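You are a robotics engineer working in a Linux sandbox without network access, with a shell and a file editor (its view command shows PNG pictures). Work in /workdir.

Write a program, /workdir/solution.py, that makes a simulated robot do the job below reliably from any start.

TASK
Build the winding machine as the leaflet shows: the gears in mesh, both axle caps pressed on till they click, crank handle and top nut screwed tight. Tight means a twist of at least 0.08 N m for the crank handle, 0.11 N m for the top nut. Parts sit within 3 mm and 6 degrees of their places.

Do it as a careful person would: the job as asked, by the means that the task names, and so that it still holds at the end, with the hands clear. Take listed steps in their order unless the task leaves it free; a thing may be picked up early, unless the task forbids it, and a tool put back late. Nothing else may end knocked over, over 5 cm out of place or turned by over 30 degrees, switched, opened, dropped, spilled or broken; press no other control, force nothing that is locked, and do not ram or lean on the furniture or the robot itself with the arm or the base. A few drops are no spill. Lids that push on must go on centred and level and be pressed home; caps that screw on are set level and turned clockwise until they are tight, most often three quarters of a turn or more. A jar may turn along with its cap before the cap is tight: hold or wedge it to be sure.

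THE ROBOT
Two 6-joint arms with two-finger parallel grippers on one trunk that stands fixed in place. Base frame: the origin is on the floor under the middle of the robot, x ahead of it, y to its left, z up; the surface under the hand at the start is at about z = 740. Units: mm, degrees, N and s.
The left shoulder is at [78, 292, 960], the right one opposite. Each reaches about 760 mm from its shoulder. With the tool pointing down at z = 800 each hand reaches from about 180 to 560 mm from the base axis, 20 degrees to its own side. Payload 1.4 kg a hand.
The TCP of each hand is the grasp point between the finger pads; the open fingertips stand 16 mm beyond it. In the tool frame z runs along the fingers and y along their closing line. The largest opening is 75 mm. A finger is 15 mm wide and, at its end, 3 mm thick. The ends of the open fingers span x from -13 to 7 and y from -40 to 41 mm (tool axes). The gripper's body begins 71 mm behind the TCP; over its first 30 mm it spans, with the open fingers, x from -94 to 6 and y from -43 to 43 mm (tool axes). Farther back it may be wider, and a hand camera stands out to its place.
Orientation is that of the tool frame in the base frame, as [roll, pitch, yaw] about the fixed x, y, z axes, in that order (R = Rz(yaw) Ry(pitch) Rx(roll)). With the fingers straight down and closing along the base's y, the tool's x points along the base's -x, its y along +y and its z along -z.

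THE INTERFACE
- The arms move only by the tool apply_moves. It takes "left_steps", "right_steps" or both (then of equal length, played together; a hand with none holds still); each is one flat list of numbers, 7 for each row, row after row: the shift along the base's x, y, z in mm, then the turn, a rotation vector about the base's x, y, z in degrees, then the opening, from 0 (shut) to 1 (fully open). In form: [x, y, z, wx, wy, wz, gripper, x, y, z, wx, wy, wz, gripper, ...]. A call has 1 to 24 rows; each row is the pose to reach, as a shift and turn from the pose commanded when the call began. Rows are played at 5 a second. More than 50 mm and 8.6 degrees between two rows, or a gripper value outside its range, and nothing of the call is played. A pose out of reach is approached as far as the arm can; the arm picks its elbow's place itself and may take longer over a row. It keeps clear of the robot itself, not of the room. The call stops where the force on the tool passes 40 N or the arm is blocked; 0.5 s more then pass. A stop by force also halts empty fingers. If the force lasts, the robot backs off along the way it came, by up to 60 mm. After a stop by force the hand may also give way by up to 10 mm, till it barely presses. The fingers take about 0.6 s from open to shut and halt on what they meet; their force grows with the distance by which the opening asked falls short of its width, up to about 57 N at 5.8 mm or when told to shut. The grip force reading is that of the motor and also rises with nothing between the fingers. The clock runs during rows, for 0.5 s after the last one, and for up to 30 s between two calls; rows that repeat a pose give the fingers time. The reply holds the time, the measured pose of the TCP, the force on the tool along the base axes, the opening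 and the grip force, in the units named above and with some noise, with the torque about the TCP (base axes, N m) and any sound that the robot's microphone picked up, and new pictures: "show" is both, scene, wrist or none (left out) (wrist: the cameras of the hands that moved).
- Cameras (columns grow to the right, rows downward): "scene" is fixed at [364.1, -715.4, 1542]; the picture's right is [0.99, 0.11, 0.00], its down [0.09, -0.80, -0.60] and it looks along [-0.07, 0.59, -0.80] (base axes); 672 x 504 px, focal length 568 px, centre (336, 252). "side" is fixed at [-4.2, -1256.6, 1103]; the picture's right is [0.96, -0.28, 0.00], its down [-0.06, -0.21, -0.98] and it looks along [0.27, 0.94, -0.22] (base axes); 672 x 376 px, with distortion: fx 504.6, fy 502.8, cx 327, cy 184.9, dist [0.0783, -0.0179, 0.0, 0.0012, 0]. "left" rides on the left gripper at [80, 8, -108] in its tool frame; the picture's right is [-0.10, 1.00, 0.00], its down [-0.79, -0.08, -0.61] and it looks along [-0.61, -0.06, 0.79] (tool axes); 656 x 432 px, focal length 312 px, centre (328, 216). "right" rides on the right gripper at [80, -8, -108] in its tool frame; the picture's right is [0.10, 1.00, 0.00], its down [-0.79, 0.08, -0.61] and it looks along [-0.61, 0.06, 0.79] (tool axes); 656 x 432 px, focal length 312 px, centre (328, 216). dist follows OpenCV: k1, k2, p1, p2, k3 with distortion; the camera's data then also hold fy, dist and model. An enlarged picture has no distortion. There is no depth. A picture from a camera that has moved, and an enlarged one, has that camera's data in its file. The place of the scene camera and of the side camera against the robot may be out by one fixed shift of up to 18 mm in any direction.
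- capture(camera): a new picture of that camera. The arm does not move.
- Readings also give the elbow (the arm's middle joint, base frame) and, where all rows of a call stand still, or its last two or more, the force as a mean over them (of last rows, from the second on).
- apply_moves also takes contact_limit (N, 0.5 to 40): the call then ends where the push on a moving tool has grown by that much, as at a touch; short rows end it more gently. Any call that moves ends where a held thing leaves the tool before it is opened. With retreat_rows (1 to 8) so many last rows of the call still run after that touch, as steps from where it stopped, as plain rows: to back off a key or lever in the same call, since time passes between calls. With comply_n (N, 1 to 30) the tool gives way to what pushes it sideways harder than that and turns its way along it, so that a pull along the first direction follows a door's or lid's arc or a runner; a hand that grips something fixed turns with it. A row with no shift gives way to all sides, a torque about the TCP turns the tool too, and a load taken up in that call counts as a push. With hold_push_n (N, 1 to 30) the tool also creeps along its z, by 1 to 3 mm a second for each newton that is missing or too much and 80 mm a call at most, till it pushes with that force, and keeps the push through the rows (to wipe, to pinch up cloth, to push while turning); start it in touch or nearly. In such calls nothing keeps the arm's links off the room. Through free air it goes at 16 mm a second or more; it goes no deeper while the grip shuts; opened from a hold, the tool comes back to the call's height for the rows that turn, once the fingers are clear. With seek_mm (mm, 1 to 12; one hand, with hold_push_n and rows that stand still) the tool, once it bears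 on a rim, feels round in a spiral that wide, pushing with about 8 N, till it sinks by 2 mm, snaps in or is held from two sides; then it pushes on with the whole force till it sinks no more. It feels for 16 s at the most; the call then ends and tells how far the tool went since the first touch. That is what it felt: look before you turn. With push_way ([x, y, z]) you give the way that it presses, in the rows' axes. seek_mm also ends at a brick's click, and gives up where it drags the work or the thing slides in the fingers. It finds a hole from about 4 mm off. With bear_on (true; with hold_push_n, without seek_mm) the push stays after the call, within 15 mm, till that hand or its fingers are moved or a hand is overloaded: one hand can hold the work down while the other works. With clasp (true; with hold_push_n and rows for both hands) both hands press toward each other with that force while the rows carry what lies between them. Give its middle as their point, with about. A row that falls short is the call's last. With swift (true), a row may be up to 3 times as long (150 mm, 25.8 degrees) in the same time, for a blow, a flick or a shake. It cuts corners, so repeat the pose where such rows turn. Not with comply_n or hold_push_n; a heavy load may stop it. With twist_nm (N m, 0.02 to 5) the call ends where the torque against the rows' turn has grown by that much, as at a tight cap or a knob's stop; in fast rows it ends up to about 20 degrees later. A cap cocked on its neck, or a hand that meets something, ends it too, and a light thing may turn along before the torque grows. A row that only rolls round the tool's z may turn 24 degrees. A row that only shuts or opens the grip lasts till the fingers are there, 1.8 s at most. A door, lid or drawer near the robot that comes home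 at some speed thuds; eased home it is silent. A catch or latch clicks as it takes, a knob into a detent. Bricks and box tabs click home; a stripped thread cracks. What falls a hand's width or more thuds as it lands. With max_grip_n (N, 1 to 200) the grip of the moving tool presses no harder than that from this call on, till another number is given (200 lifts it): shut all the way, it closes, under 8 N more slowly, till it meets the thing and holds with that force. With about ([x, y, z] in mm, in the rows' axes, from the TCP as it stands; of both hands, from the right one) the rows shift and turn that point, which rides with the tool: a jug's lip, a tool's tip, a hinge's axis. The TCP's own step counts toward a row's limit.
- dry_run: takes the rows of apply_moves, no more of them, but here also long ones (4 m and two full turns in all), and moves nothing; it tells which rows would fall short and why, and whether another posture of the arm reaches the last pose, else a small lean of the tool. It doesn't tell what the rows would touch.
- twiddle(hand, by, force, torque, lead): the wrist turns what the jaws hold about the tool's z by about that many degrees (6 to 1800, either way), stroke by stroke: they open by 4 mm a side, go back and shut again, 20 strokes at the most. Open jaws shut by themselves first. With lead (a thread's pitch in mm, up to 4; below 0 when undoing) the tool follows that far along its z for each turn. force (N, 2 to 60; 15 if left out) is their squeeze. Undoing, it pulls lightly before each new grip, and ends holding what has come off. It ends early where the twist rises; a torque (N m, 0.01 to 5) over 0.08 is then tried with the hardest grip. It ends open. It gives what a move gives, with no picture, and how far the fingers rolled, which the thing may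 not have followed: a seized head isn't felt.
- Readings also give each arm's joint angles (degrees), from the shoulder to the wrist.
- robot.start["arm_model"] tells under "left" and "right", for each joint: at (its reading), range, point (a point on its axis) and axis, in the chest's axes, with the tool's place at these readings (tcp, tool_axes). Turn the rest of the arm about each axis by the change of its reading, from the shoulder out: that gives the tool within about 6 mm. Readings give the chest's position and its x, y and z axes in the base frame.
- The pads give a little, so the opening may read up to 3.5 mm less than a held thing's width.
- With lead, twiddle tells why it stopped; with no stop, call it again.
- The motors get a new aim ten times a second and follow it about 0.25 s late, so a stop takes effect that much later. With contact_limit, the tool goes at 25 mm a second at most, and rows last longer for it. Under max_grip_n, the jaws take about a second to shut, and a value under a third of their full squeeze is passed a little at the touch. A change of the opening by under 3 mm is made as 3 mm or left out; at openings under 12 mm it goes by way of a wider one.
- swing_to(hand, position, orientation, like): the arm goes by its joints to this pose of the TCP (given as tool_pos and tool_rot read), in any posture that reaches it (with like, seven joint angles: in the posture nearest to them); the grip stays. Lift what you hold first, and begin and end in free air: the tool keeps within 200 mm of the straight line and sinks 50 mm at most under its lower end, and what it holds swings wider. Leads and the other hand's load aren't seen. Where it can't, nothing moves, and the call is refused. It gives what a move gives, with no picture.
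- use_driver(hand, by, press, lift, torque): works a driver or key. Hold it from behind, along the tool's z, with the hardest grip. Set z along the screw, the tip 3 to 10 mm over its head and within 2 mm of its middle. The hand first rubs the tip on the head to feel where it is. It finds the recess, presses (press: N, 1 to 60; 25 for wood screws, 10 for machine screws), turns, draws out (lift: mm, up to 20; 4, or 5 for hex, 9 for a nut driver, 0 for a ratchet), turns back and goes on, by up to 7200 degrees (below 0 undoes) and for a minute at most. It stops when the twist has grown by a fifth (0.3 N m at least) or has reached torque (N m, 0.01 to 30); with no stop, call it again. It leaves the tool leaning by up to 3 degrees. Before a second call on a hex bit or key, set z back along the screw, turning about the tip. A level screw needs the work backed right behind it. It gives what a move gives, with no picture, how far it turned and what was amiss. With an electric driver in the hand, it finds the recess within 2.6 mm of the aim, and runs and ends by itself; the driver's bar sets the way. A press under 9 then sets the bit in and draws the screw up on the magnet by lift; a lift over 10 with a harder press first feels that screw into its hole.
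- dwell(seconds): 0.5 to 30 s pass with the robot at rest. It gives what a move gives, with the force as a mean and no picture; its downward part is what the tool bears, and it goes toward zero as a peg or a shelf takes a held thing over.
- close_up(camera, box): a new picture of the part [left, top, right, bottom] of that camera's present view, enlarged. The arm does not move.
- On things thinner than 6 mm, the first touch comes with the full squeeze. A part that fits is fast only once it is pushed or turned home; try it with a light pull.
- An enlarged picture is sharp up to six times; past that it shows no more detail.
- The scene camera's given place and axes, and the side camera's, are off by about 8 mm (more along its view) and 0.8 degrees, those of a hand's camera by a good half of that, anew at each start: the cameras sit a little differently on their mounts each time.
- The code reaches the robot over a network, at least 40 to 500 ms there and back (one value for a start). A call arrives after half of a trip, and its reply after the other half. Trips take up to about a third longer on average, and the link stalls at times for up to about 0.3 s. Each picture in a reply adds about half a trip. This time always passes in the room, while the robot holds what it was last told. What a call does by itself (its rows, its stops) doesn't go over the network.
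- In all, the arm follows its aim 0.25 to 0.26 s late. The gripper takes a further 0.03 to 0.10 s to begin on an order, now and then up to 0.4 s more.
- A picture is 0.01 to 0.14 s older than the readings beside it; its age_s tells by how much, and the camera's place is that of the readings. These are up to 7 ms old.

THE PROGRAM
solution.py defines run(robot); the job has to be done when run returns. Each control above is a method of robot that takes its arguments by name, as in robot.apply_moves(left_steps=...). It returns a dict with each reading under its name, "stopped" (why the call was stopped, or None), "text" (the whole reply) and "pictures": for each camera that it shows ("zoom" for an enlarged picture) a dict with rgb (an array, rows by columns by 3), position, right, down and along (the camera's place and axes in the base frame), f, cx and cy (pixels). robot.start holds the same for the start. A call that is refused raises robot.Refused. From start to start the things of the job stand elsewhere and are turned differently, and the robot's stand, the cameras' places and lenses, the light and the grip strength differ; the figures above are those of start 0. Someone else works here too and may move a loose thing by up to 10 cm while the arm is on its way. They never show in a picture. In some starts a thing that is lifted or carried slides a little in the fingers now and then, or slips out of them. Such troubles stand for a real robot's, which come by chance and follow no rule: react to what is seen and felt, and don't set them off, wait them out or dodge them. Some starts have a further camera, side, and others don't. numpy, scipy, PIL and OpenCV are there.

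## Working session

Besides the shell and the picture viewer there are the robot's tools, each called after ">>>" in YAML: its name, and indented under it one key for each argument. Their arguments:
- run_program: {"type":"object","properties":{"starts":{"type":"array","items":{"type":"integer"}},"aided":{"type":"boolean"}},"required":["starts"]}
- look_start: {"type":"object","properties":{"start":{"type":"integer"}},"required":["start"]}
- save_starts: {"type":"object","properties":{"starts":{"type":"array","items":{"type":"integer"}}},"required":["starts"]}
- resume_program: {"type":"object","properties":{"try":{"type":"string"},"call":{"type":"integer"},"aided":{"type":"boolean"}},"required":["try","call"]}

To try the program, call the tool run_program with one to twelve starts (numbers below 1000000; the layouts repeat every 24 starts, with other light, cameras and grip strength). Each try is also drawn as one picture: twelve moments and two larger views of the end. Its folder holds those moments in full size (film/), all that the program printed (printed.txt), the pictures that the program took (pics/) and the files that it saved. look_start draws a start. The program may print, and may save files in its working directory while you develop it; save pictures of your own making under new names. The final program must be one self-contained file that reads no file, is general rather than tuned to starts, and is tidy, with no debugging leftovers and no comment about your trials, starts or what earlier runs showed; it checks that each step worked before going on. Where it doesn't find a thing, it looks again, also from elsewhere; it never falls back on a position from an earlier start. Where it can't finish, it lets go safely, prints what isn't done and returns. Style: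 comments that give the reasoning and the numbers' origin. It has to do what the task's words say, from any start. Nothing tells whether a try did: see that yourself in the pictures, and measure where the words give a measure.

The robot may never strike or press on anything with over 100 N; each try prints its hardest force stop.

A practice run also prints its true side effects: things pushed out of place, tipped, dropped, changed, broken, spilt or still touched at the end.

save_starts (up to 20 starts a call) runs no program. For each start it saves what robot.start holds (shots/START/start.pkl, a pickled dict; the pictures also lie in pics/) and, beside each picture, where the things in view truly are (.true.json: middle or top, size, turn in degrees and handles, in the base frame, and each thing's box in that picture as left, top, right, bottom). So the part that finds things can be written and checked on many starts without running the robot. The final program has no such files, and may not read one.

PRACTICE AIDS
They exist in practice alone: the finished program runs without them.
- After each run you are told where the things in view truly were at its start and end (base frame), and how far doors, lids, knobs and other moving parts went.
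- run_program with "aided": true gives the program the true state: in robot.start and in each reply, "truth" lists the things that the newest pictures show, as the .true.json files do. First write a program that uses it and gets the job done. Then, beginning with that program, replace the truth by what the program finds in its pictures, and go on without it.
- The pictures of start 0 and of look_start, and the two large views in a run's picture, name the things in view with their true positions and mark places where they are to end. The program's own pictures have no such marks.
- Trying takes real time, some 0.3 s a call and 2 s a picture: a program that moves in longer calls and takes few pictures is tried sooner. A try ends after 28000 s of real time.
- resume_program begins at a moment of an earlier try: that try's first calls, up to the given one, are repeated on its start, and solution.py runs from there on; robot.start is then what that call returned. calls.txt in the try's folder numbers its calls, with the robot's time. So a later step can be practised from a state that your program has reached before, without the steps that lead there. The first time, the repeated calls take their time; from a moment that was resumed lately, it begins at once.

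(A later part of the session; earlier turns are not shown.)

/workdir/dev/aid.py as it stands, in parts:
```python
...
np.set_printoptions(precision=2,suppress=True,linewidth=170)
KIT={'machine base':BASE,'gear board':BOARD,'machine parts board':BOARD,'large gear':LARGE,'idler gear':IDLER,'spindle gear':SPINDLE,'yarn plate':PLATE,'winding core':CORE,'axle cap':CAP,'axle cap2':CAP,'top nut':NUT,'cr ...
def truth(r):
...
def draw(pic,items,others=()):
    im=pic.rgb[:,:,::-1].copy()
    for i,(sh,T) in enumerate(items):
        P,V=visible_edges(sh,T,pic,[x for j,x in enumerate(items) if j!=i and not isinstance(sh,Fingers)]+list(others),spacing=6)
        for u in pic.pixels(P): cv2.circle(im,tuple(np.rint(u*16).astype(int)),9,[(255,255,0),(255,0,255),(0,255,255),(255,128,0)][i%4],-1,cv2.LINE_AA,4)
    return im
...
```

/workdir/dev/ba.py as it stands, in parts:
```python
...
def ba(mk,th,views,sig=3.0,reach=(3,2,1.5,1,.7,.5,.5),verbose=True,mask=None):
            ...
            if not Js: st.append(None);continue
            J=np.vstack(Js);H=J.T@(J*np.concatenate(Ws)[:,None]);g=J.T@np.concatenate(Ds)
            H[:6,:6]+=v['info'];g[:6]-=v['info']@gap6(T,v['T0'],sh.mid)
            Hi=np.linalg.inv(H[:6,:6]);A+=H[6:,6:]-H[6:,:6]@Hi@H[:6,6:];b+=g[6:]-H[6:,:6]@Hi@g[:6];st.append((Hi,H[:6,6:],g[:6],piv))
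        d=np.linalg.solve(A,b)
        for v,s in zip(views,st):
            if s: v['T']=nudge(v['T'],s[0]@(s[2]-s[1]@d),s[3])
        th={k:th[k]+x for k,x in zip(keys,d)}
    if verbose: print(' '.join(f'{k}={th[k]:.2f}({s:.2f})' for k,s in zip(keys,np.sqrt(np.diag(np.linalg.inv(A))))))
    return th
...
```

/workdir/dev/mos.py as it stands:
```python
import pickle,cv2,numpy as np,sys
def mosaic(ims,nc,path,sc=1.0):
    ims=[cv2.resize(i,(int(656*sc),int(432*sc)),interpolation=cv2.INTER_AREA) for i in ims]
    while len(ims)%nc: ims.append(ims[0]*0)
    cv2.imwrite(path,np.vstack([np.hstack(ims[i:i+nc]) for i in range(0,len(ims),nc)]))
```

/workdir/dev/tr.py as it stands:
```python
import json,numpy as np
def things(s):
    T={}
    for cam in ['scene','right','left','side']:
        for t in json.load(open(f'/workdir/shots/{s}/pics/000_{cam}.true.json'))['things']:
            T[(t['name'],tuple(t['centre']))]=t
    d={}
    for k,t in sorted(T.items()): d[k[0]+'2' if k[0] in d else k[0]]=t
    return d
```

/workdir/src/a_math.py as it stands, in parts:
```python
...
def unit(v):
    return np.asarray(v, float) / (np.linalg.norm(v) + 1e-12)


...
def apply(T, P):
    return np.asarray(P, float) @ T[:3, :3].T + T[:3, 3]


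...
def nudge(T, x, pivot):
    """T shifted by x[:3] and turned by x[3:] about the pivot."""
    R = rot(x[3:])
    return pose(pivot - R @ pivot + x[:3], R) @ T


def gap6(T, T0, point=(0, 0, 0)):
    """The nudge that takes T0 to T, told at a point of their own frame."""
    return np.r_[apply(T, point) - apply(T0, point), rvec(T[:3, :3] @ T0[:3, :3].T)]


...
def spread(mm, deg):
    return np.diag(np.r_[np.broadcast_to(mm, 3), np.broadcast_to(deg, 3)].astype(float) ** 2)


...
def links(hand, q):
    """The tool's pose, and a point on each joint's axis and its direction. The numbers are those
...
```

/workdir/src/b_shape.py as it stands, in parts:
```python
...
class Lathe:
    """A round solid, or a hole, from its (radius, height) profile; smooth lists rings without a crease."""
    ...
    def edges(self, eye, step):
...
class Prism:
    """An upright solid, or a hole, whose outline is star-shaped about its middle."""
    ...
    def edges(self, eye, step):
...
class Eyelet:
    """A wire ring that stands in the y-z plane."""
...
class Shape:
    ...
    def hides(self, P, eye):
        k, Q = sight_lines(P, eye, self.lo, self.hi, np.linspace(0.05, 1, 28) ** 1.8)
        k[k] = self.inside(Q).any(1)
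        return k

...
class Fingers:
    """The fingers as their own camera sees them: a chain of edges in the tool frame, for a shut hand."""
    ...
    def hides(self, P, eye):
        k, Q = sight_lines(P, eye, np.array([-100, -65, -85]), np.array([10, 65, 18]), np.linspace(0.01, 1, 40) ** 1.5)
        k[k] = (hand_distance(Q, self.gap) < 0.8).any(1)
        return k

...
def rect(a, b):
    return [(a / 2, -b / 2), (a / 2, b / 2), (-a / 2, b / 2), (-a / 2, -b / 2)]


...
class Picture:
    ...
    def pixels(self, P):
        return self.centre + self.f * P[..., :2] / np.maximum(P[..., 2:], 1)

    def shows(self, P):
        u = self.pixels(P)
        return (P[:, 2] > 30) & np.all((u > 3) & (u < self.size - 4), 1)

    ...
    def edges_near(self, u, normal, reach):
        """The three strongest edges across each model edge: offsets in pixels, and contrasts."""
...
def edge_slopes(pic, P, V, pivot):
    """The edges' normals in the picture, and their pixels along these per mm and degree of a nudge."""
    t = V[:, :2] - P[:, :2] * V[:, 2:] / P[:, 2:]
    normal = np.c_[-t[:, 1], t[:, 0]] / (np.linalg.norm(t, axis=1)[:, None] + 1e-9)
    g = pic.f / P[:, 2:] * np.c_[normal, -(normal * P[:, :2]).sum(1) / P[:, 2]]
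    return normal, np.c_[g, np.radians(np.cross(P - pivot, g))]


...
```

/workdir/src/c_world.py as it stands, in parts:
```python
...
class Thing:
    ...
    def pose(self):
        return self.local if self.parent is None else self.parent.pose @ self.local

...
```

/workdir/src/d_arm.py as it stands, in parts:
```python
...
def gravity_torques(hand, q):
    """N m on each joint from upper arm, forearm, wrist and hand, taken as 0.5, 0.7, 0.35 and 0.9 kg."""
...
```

View /workdir/v/a.png

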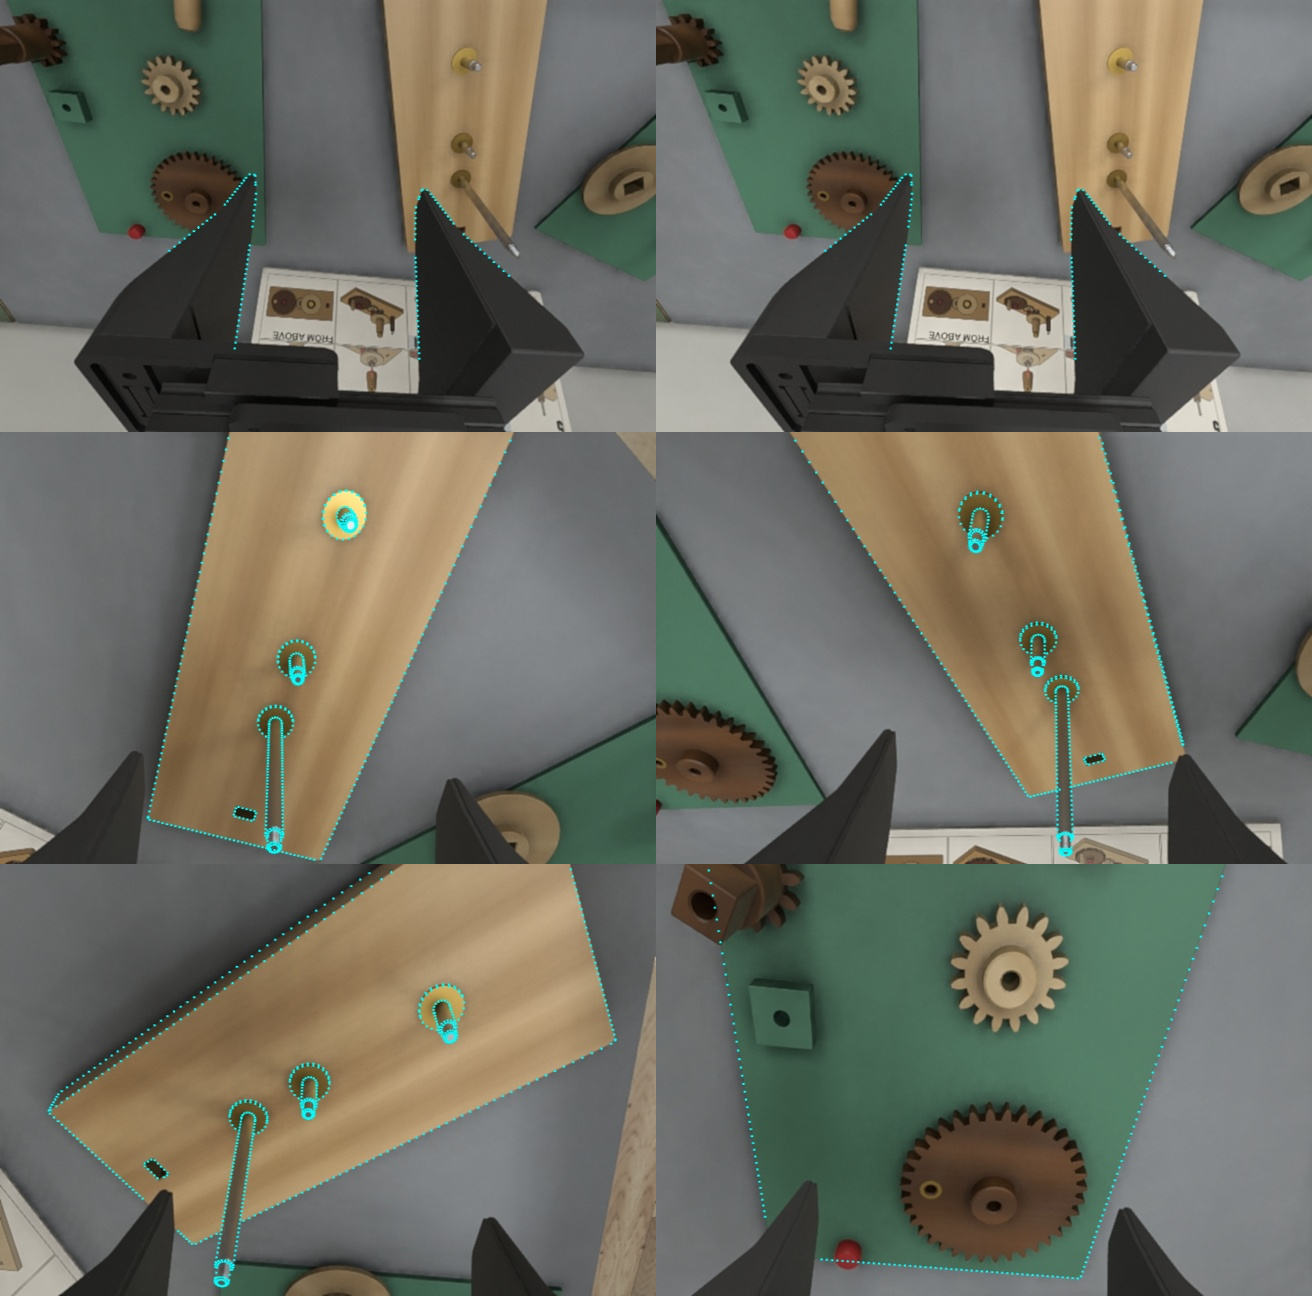

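```bash
cd /workdir; cat > dev/ba2.py <<'E'
from aid import *
import inspect
def raw(shape,eye,step):
    P,V=map(np.vstack,zip(*[e for s in shape.solids for e in s.edges(eye,step)]));return P,V
def mkpic(l): return Picture(dict(rgb=l['rgb'],f=l['f'],cx=l['c'][0]+.5,cy=l['c'][1]+.5))
def fing(l):
    F=Fingers();F.gap=l['gap'];return (F,l['tool'])
def ba(mk,views,sig={},reach=(1.5,1,.7,.5,.5,.4,.4),th=None):
    th=th or {k:p.default for k,p in inspect.signature(mk).parameters.items()}
    keys=list(th);th0=dict(th);th=dict(th)
    for mm in reach:
        sh=mk(**th);shs=[mk(**{**th,k:th[k]+2e-4}) for k in keys]
        A=np.diag([1/sig.get(k,2)**2 for k in keys]);b=-A@np.array([th[k]-th0[k] for k in keys]);st=[]
        for v in views:
            T=v['T'];eye=inv(T)[:3,3];piv=apply(T,sh.mid);pic=v['pic'];step=max(.5,5*max(60,piv[2])/pic.f)
            p,t=raw(sh,eye,step);k=~sh.hides(p,eye);P=apply(T,p);k&=pic.shows(P)
            for o,To in v.get('others',()):
                I=inv(To);k[k]=~o.hides(apply(I,P[k]),I[:3,3])
            n,J=edge_slopes(pic,P[k],t[k]@T[:3,:3].T,piv);Jg=[]
            for s2 in shs:
                p2,_=raw(s2,eye,step)
                Jg.append((J[:,:3]*((p2[k]-p[k])@T[:3,:3].T)).sum(1)/2e-4 if len(p2)==len(p) else np.zeros(k.sum()))
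            r=float(np.clip(mm*pic.f/np.median(P[k,2]),2.5,45))
            D,G=pic.edges_near(pic.pixels(P[k]),n,r);q=G**2/(G**2+.035**2)*(0.5+0.5*G/(G.max(1)[:,None]+1e-9));s=max(.6,.45*r)
            w=q*np.exp(-.5*(D/s)**2);w/=w.sum(1)[:,None]+.15;w/=(2*max(.6,.2*r))**2
            J=np.c_[J,np.array(Jg).T];H=J.T@(J*w.sum(1)[:,None]);g=J.T@(w*D).sum(1)
            H[:6,:6]+=v['info'];g[:6]-=v['info']@gap6(T,v['T0'],sh.mid)
            Hi=np.linalg.inv(H[:6,:6]);A+=H[6:,6:]-H[6:,:6]@Hi@H[:6,6:];b+=g[6:]-H[6:,:6]@Hi@g[:6];st.append((Hi,H[:6,6:],g[:6],piv))
        d=np.linalg.solve(A,b)
        for v,s in zip(views,st): v['T']=nudge(v['T'],s[0]@(s[2]-s[1]@d),s[3])
        th={k:th[k]+x for k,x in zip(keys,d)}
    print(mk.__name__,' '.join(f'{k}={th[k]:.2f}({s:.2f})' for k,s in zip(keys,np.sqrt(np.diag(np.linalg.inv(A))))))
    return th
def views_of(L,name,mm=1.5,deg=.5):
    return [dict(T=l['T'],T0=l['T'],pic=mkpic(l),others=[fing(l)],info=np.linalg.inv(spread(mm,deg)),l=l) for l in L if l['name']==name and l['score']>.4]
def tth(count,rr,rt,w0,w1,w2,w3):
    r=1.5*count;flank=[(np.sqrt(rr**2-w0**2),w0),(r-1,w1),(r+1.2,w2),(rt,w3)]
    tooth=np.array([(x,-y) for x,y in flank]+flank[::-1])
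    return np.vstack([tooth@rot([0,0,360*i/count])[:2,:2].T for i in range(count)])
def hb(r,f,t,c): return Lathe([(r,f),(r,t-c),(r-c,t)])
def br(r,t): return Lathe([(r,0),(r,t)],hole=True,smooth=[0])
def large(h=10,rr=50.25,rt=57,w0=2.7,w1=2.4,w2=1.75,w3=.75,rh=14,c=1,rb=4.2,ri=40,r1=5.5,H=22):
    return Shape(Prism(tth(36,rr,rt,w0,w1,w2,w3),0,h,posts=False),hb(rh,h,H,c),br(rb,H),Lathe([(r1,h-1),(r1,h+.1)],at=(ri,0),smooth=[0]))
def idler(h=10,rr=20.25,rt=27,w0=2.1,w1=2.3,w2=1.75,w3=.75,rh=12,c=1,rb=4.2,H=22):
    return Shape(Prism(tth(16,rr,rt,w0,w1,w2,w3),0,h,posts=False),hb(rh,h,H,c),br(rb,H))
def spindle(h=10,rr=14.25,rt=21,w0=1.9,w1=2.25,w2=1.75,w3=.75,rh=13,c=1,rb=4.2,hs=41,sq=17.5,H=68):
    return Shape(Prism(tth(12,rr,rt,w0,w1,w2,w3),0,h,posts=False),hb(rh,h,hs,c),Prism(rect(sq,sq),hs,H),br(rb,H))
def plate(r=45,h=6,rh=19,sq=18.3,H=16):
    return Shape(Lathe([(r,0),(r,h),(rh,h),(rh,H)]),Prism(rect(sq,sq),0,H,hole=True,posts=False))
def core(r0=19.5,r1=15.3,c=1.5,r2=13.8,rb=4.2,H=60): return Shape(Lathe([(r0,0),(r1,H-c),(r2,H)]),br(rb,H))
def cap(r=9,h=11,r1=7.5,H=14): return Shape(Lathe([(r,0),(r,h),(r1,H)],smooth=[1]))
def nut(r=12.7,h=15.5,r1=11.7,H=17): return Shape(Lathe([(r,0),(r,h),(r1,H)],smooth=[1]))
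def guide(w=14,t=15,h=88,zr=97.5,R=9.7,r=1.7): return Shape(Prism(rect(8,14),0,t),Prism(rect(w,w),t,h),Eyelet(zr,R,r))
def base(L=290,W=130,H=21,x0=-46,x1=-3.5,x2=75,xs=-120,sa=8.6,sb=14.6,wr=11,wh=2,s0=120,t0=130,s1=24,t1=33,r=4,rt=3):
    ax=lambda x,s,t: Lathe(np.array([(wr,0),(wr,wh),(r,wh),(r,s),(rt,s),(rt,t-.8),(rt-.8,t)])+[0,H],at=(x,0))
    return Shape(Prism(rect(L,W),0,H),Prism(rect(sa,sb),0,H,(xs,0),True,[1],False),ax(x0,s0,t0),ax(x1,s1,t1),ax(x2,s1,t1))
E
cat > t.py <<'E'
import sys;sys.path.insert(0,'dev')
from ba2 import *
from mos import *
L=pickle.load(open('runs/014_start11/log.pkl','rb'));ims=[]
for n,mk,sig in (('machine base',base,dict(L=.1,W=.1)),('large gear',large,dict(rt=.1)),('idler gear',idler,dict(rt=.05)),('spindle gear',spindle,dict(rt=.05,H=.1)),('yarn plate',plate,dict(r=.03)),('winding core',core,dict(H=.05)),('axle cap2',cap,dict(r=.02)),('top nut',nut,dict(H=.1,r=.2)),('yarn guide',guide,{})):
    V=views_of(L,n);th=ba(mk,V,sig)
    print('   ',[round(float(gap6(v['T'],v['T0'],mk().mid)[2]),1) for v in V])
    ims.append(draw(V[-1]['pic'],[(mk(**th),V[-1]['T'])],V[-1]['others']))
mosaic(ims[3:9],2,'v/a.png')
E
python3 t.py
```

```text
base L=290.03(0.09) W=130.02(0.07) H=19.65(0.24) x0=-46.17(0.11) x1=-3.69(0.10) x2=74.78(0.10) xs=-119.81(0.16) sa=8.40(0.28) sb=14.72(0.36) wr=11.02(0.04) wh=1.69(0.14) s0=119.39(0.21) t0=129.05(0.19) s1=23.78(0.20) t1=33.57(0.16) r=3.87(0.03) rt=2.99(0.03)
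    [-1.3, -1.6, -1.1, -0.9]
large h=9.47(0.05) rr=50.32(0.08) rt=57.01(0.08) w0=2.83(0.03) w1=2.36(0.03) w2=1.73(0.04) w3=0.84(0.04) rh=13.93(0.03) c=0.94(0.03) rb=4.15(0.05) ri=39.47(0.09) r1=5.39(0.05) H=21.47(0.07)
    [0.0, -0.3, -0.4]
idler h=9.83(0.03) rr=20.29(0.03) rt=27.02(0.04) w0=2.14(0.02) w1=2.35(0.02) w2=1.72(0.03) w3=0.74(0.02) rh=11.99(0.02) c=0.98(0.02) rb=4.17(0.02) H=21.88(0.05)
    [-0.0, -0.1, -0.2]
spindle h=9.96(0.05) rr=14.36(0.03) rt=21.08(0.04) w0=1.93(0.03) w1=2.32(0.03) w2=1.75(0.03) w3=0.70(0.04) rh=13.53(0.03) c=1.05(0.02) rb=4.18(0.02) hs=40.34(0.08) sq=17.70(0.04) H=67.83(0.09)
    [1.7, 0.7, 0.9]
plate r=45.01(0.03) h=4.55(0.06) rh=19.34(0.02) sq=18.60(0.04) H=14.37(0.06)
    [0.9, -1.2, -1.0]
core r0=20.78(0.05) r1=15.70(0.05) c=1.98(0.04) r2=14.12(0.04) rb=4.26(0.03) H=59.92(0.05)
    [4.9, 5.4, 5.2]
cap r=9.00(0.02) h=10.12(0.18) r1=7.56(0.03) H=12.44(0.07)
    [0.3, -0.4]
nut r=12.64(0.04) h=13.35(0.22) r1=11.72(0.04) H=16.48(0.06)
    [2.1, 3.1, 2.6]
guide w=13.93(0.06) t=16.37(0.20) h=88.96(0.46) zr=98.57(0.49) R=9.44(0.04) r=1.49(0.02)
    [-0.5, -0.3]
```

View /workdir/v/a.png

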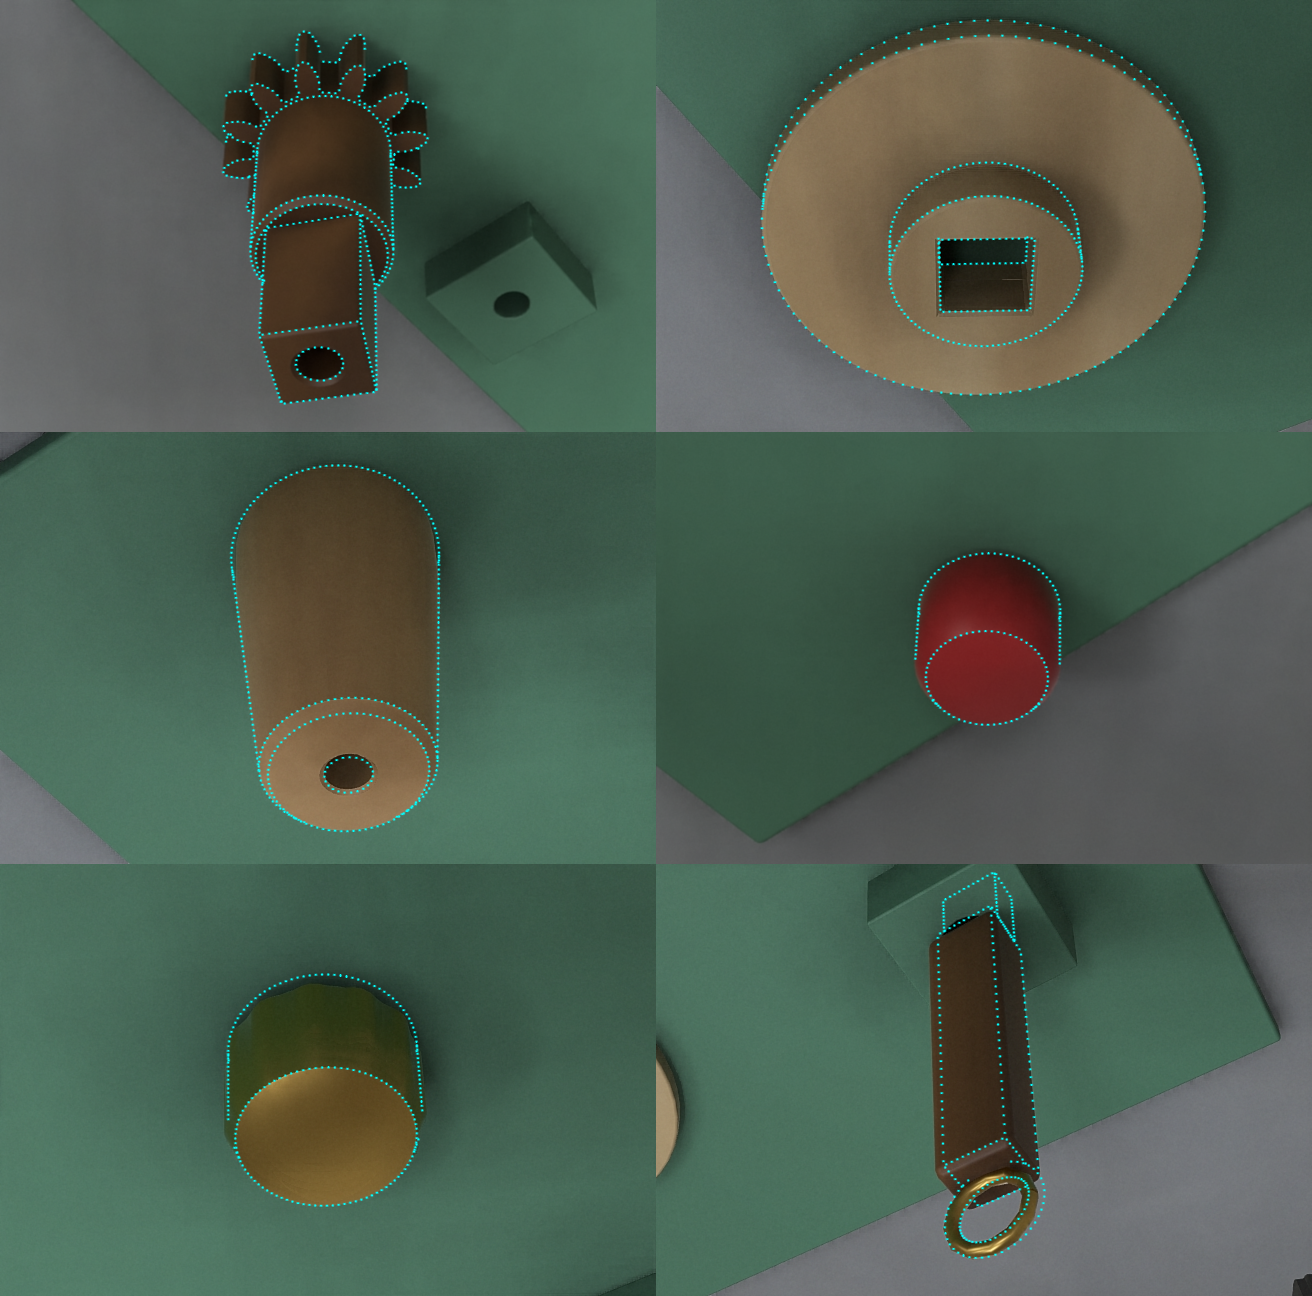

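```bash
cd /workdir; cat > dev/batch.py <<'E'
from aid import *
from tr import things
from scipy.optimize import least_squares
def run(path,start,extra=(),good=('machine base','gear board','machine parts board','large gear','idler gear','spindle gear','yarn plate','yarn guide','axle cap2','top nut','winding core'),show=False):
    L=pickle.load(open(path,'rb'));tt=things(start)
    for h in SIDE:
        V=[l for l in L if l['hand']==h and l['score']>.4 and l['name'] in good and not l['held']];F=[l for l in L if l['hand']==h and l['name']=='fingers']
        if not V: continue
        X=inv(F[0]['T']);names=sorted({l['name'] for l in V});G=[gravity_torques(h,l['q']) for l in V]
        W0={}
        for n in names:
            t=tt[n];sh=KIT[n];c=np.array(t['centre']);R=rot([0,0,t['yaw']]);c[2]=t['foot_top_z'][0]+sh.mid[2];W0[n]=pose(c-R@sh.mid,R)
        sig=np.r_[[3]*6,.5*BENDING+1e-3,[.1]*6,.2,.2,.6,.3,.3,.3,[15 if 'shift' in extra else .01]*3,[1 if 'tilt' in extra else .001]*3,[4 if 'tool' in extra else .01]*3,[3 if 'len' in extra else .01]*2]
        def res(x,parts=False):
            p=x[:len(sig)]*sig;o=x[len(sig):].reshape(-1,6);r=[]
            for l,g in zip(V,G):
                q=l['q']+p[:6]+(BENDING+p[6:12])*g-(PLAY+p[12:18])*l['way'];T,pts,ax=links(h,q)
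                T=pose(p[33]*unit(pts[2]-pts[1])+p[34]*unit(pts[3]-pts[2]))@T
                C=nudge(T,p[24:30],pts[0])@pose(p[30:33])@nudge(X,p[18:24],X[:3,3])
                sh=KIT[l['name']];W=W0[l['name']];W=nudge(W,o[names.index(l['name'])]*[.35,.35,.5,.02,.02,.3 if sh.radius>40 else 30],apply(W,sh.mid))
                d=gap6(l['T'],inv(C)@W,sh.mid);u=unit(apply(l['T'],sh.mid));dz=d[:3]@u;big=l['name'] in good[:6]
                r.append(np.r_[d[:3]-dz*u,dz,d[3:]] if parts else np.r_[(d[:3]-dz*u)/.5,dz/(.8 if big else 4),d[3:]/(.2 if sh.radius>55 else 1.5)])
            return np.array(r) if parts else np.r_[np.concatenate(r),x]
        s=least_squares(res,np.zeros(len(sig)+6*len(names)));p=s.x[:len(sig)]*sig
        print(h,extra,'cost %.0f'%(2*s.cost),'n',7*len(V),'off',p[:6],'bend',(BENDING+p[6:12])[1:5],'shift',p[24:30],'tool',p[30:])
        if show:
            for l,r in zip(V,res(s.x,True)): print('   ',l['name'][-8:],r)
if __name__=='__main__':
    for e in ((),('shift',),('tool',),('len',),('shift','tilt','tool','len')): run(sys.argv[1],int(sys.argv[2]),e,show=e==('shift',))
E
cd dev; python3 batch.py ../runs/014_start11/log.pkl 11
```

```text
left () cost 72 n 91 off [-0.03 -2.13  0.59 -1.9  -1.49 -1.02] bend [0.16 0.22 0.39 1.28] shift [-0.  0. -0.  0.  0.  0.] tool [ 0.  0.  0. -0. -0.]
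right () cost 768 n 105 off [ 0.32  3.72 -3.84  3.57 -0.02  0.5 ] bend [-0.23  0.29  0.3   0.42] shift [ 0.01  0.   -0.    0.   -0.   -0.  ] tool [-0.  0.  0.  0.  0.]
left ('shift',) cost 35 n 91 off [-0.12 -1.17 -0.55 -1.35 -1.63 -0.69] bend [0.11 0.16 0.55 0.77] shift [-4.79  1.78 -2.2   0.   -0.    0.  ] tool [-0.  0.  0.  0. -0.]
    ine base [ 0.1   0.3   0.07 -1.06 -0.23 -0.08 -0.18]
    ts board [-0.3  -0.53 -0.17  0.59 -0.08  0.07  0.16]
    rn plate [ 0.37  0.    0.   -1.38 -0.05  0.91  0.73]
    rn plate [-0.38 -0.13 -0.04  0.77 -0.12 -0.25  0.29]
    rn plate [-0.23 -0.03 -0.01  1.77 -0.15 -0.46 -0.1 ]
    ing core [-0.04  0.26  0.07 -2.   -0.53  0.13 -0.08]
    ing core [-0.02  0.64  0.19 -0.94 -1.21 -0.11  0.01]
    ing core [ 0.26  0.02  0.   -0.25 -1.14  0.06 -0.02]
    rn guide [-0.09 -0.32 -0.1  -1.98 -0.11  0.24 -0.02]
    rn guide [ 0.24 -0.33 -0.1  -0.22  0.24  0.22 -0.34]
    top nut [ 0.01 -0.03 -0.01  1.14  2.43 -0.01 -0.01]
    top nut [ 0.24 -0.14 -0.04  1.82  1.1   0.44  0.64]
    top nut [-0.29  0.13  0.04  3.58  0.76 -0.71 -0.89]
right ('shift',) cost 29 n 105 off [-0.08 -0.9  -0.41  3.43 -0.07 -0.52] bend [0.07 0.12 0.53 0.88] shift [13.52  1.1  -5.34 -0.   -0.   -0.  ] tool [-0.  0.  0. -0. -0.]
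    ine base [-0.1   0.13  0.04 -0.2  -0.04 -0.06  0.13]
    ine base [-0.16  0.06  0.02 -0.29 -0.06  0.13 -0.  ]
    ine base [ 0.48  0.28  0.06  0.31 -0.2   0.12  0.1 ]
    ar board [ 0.19  0.07  0.02  0.56  0.1  -0.05 -0.08]
    rge gear [ 0.23  0.32  0.1  -0.07  0.17 -0.13 -0.12]
    rge gear [ 0.03 -0.32 -0.09 -0.19  0.07 -0.03  0.04]
    rge gear [-0.32  0.26  0.09  0.15 -0.07 -0.02 -0.03]
    ler gear [-0.07  0.11  0.04  0.17 -0.11 -0.22 -0.21]
    ler gear [-0.28  0.35  0.11  0.13 -0.01 -0.   -0.05]
    ler gear [-0.15 -0.03 -0.    0.32 -0.1  -0.13 -0.03]
    dle gear [-0.18 -0.6  -0.19 -1.04 -0.3  -0.24 -0.15]
    dle gear [-0.14  0.13  0.04 -0.24 -0.58 -0.06 -0.06]
    dle gear [ 0.21 -0.35 -0.11 -0.   -0.94 -0.14 -0.17]
    xle cap2 [-0.24 -0.48 -0.14 -0.22  0.18 -0.05 -0.03]
    xle cap2 [ 0.49 -0.18 -0.07 -0.72 -0.18 -0.1  -0.2 ]
left ('tool',) cost 63 n 91 off [ 0.24 -1.85  0.16 -1.4  -1.3  -0.34] bend [0.14 0.19 0.58 1.12] shift [-0.  0. -0.  0.  0. -0.] tool [ 1.61  2.57  2.07 -0.   -0.  ]
right ('tool',) cost 716 n 105 off [ 0.24  2.79 -3.39  3.39 -0.06  0.53] bend [-0.17  0.3   0.52  1.06] shift [ 0.  0. -0.  0. -0.  0.] tool [-3.23  0.08  2.59  0.    0.  ]
left ('len',) cost 67 n 91 off [-0.02 -1.54  0.26 -1.8  -1.49 -1.03] bend [0.1  0.18 0.52 1.24] shift [-0.  0. -0.  0.  0. -0.] tool [ 0.    0.   -0.   -1.5  -1.79]
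right ('len',) cost 704 n 105 off [ 0.3   1.28 -2.44  3.54 -0.08  0.5 ] bend [-0.06  0.36  0.18  0.46] shift [ 0.  0. -0.  0. -0. -0.] tool [-0.    0.    0.    0.28  7.28]
left ('shift', 'tilt', 'tool', 'len') cost 24 n 91 off [-0.34 -0.86 -0.58 -1.41 -1.86 -0.75] bend [0.09 0.18 0.53 0.89] shift [-6.9   0.93 -2.41  0.32 -0.45  0.04] tool [-0.86  0.51  0.62 -0.03  0.74]
right ('shift', 'tilt', 'tool', 'len') cost 24 n 105 off [-0.1  -0.41 -0.43  3.24 -0.11 -0.58] bend [0.06 0.12 0.59 0.93] shift [12.89  0.92 -4.41  0.   -0.31 -0.01] tool [-0.59  0.04 -0.26 -0.93 -0.25]
```

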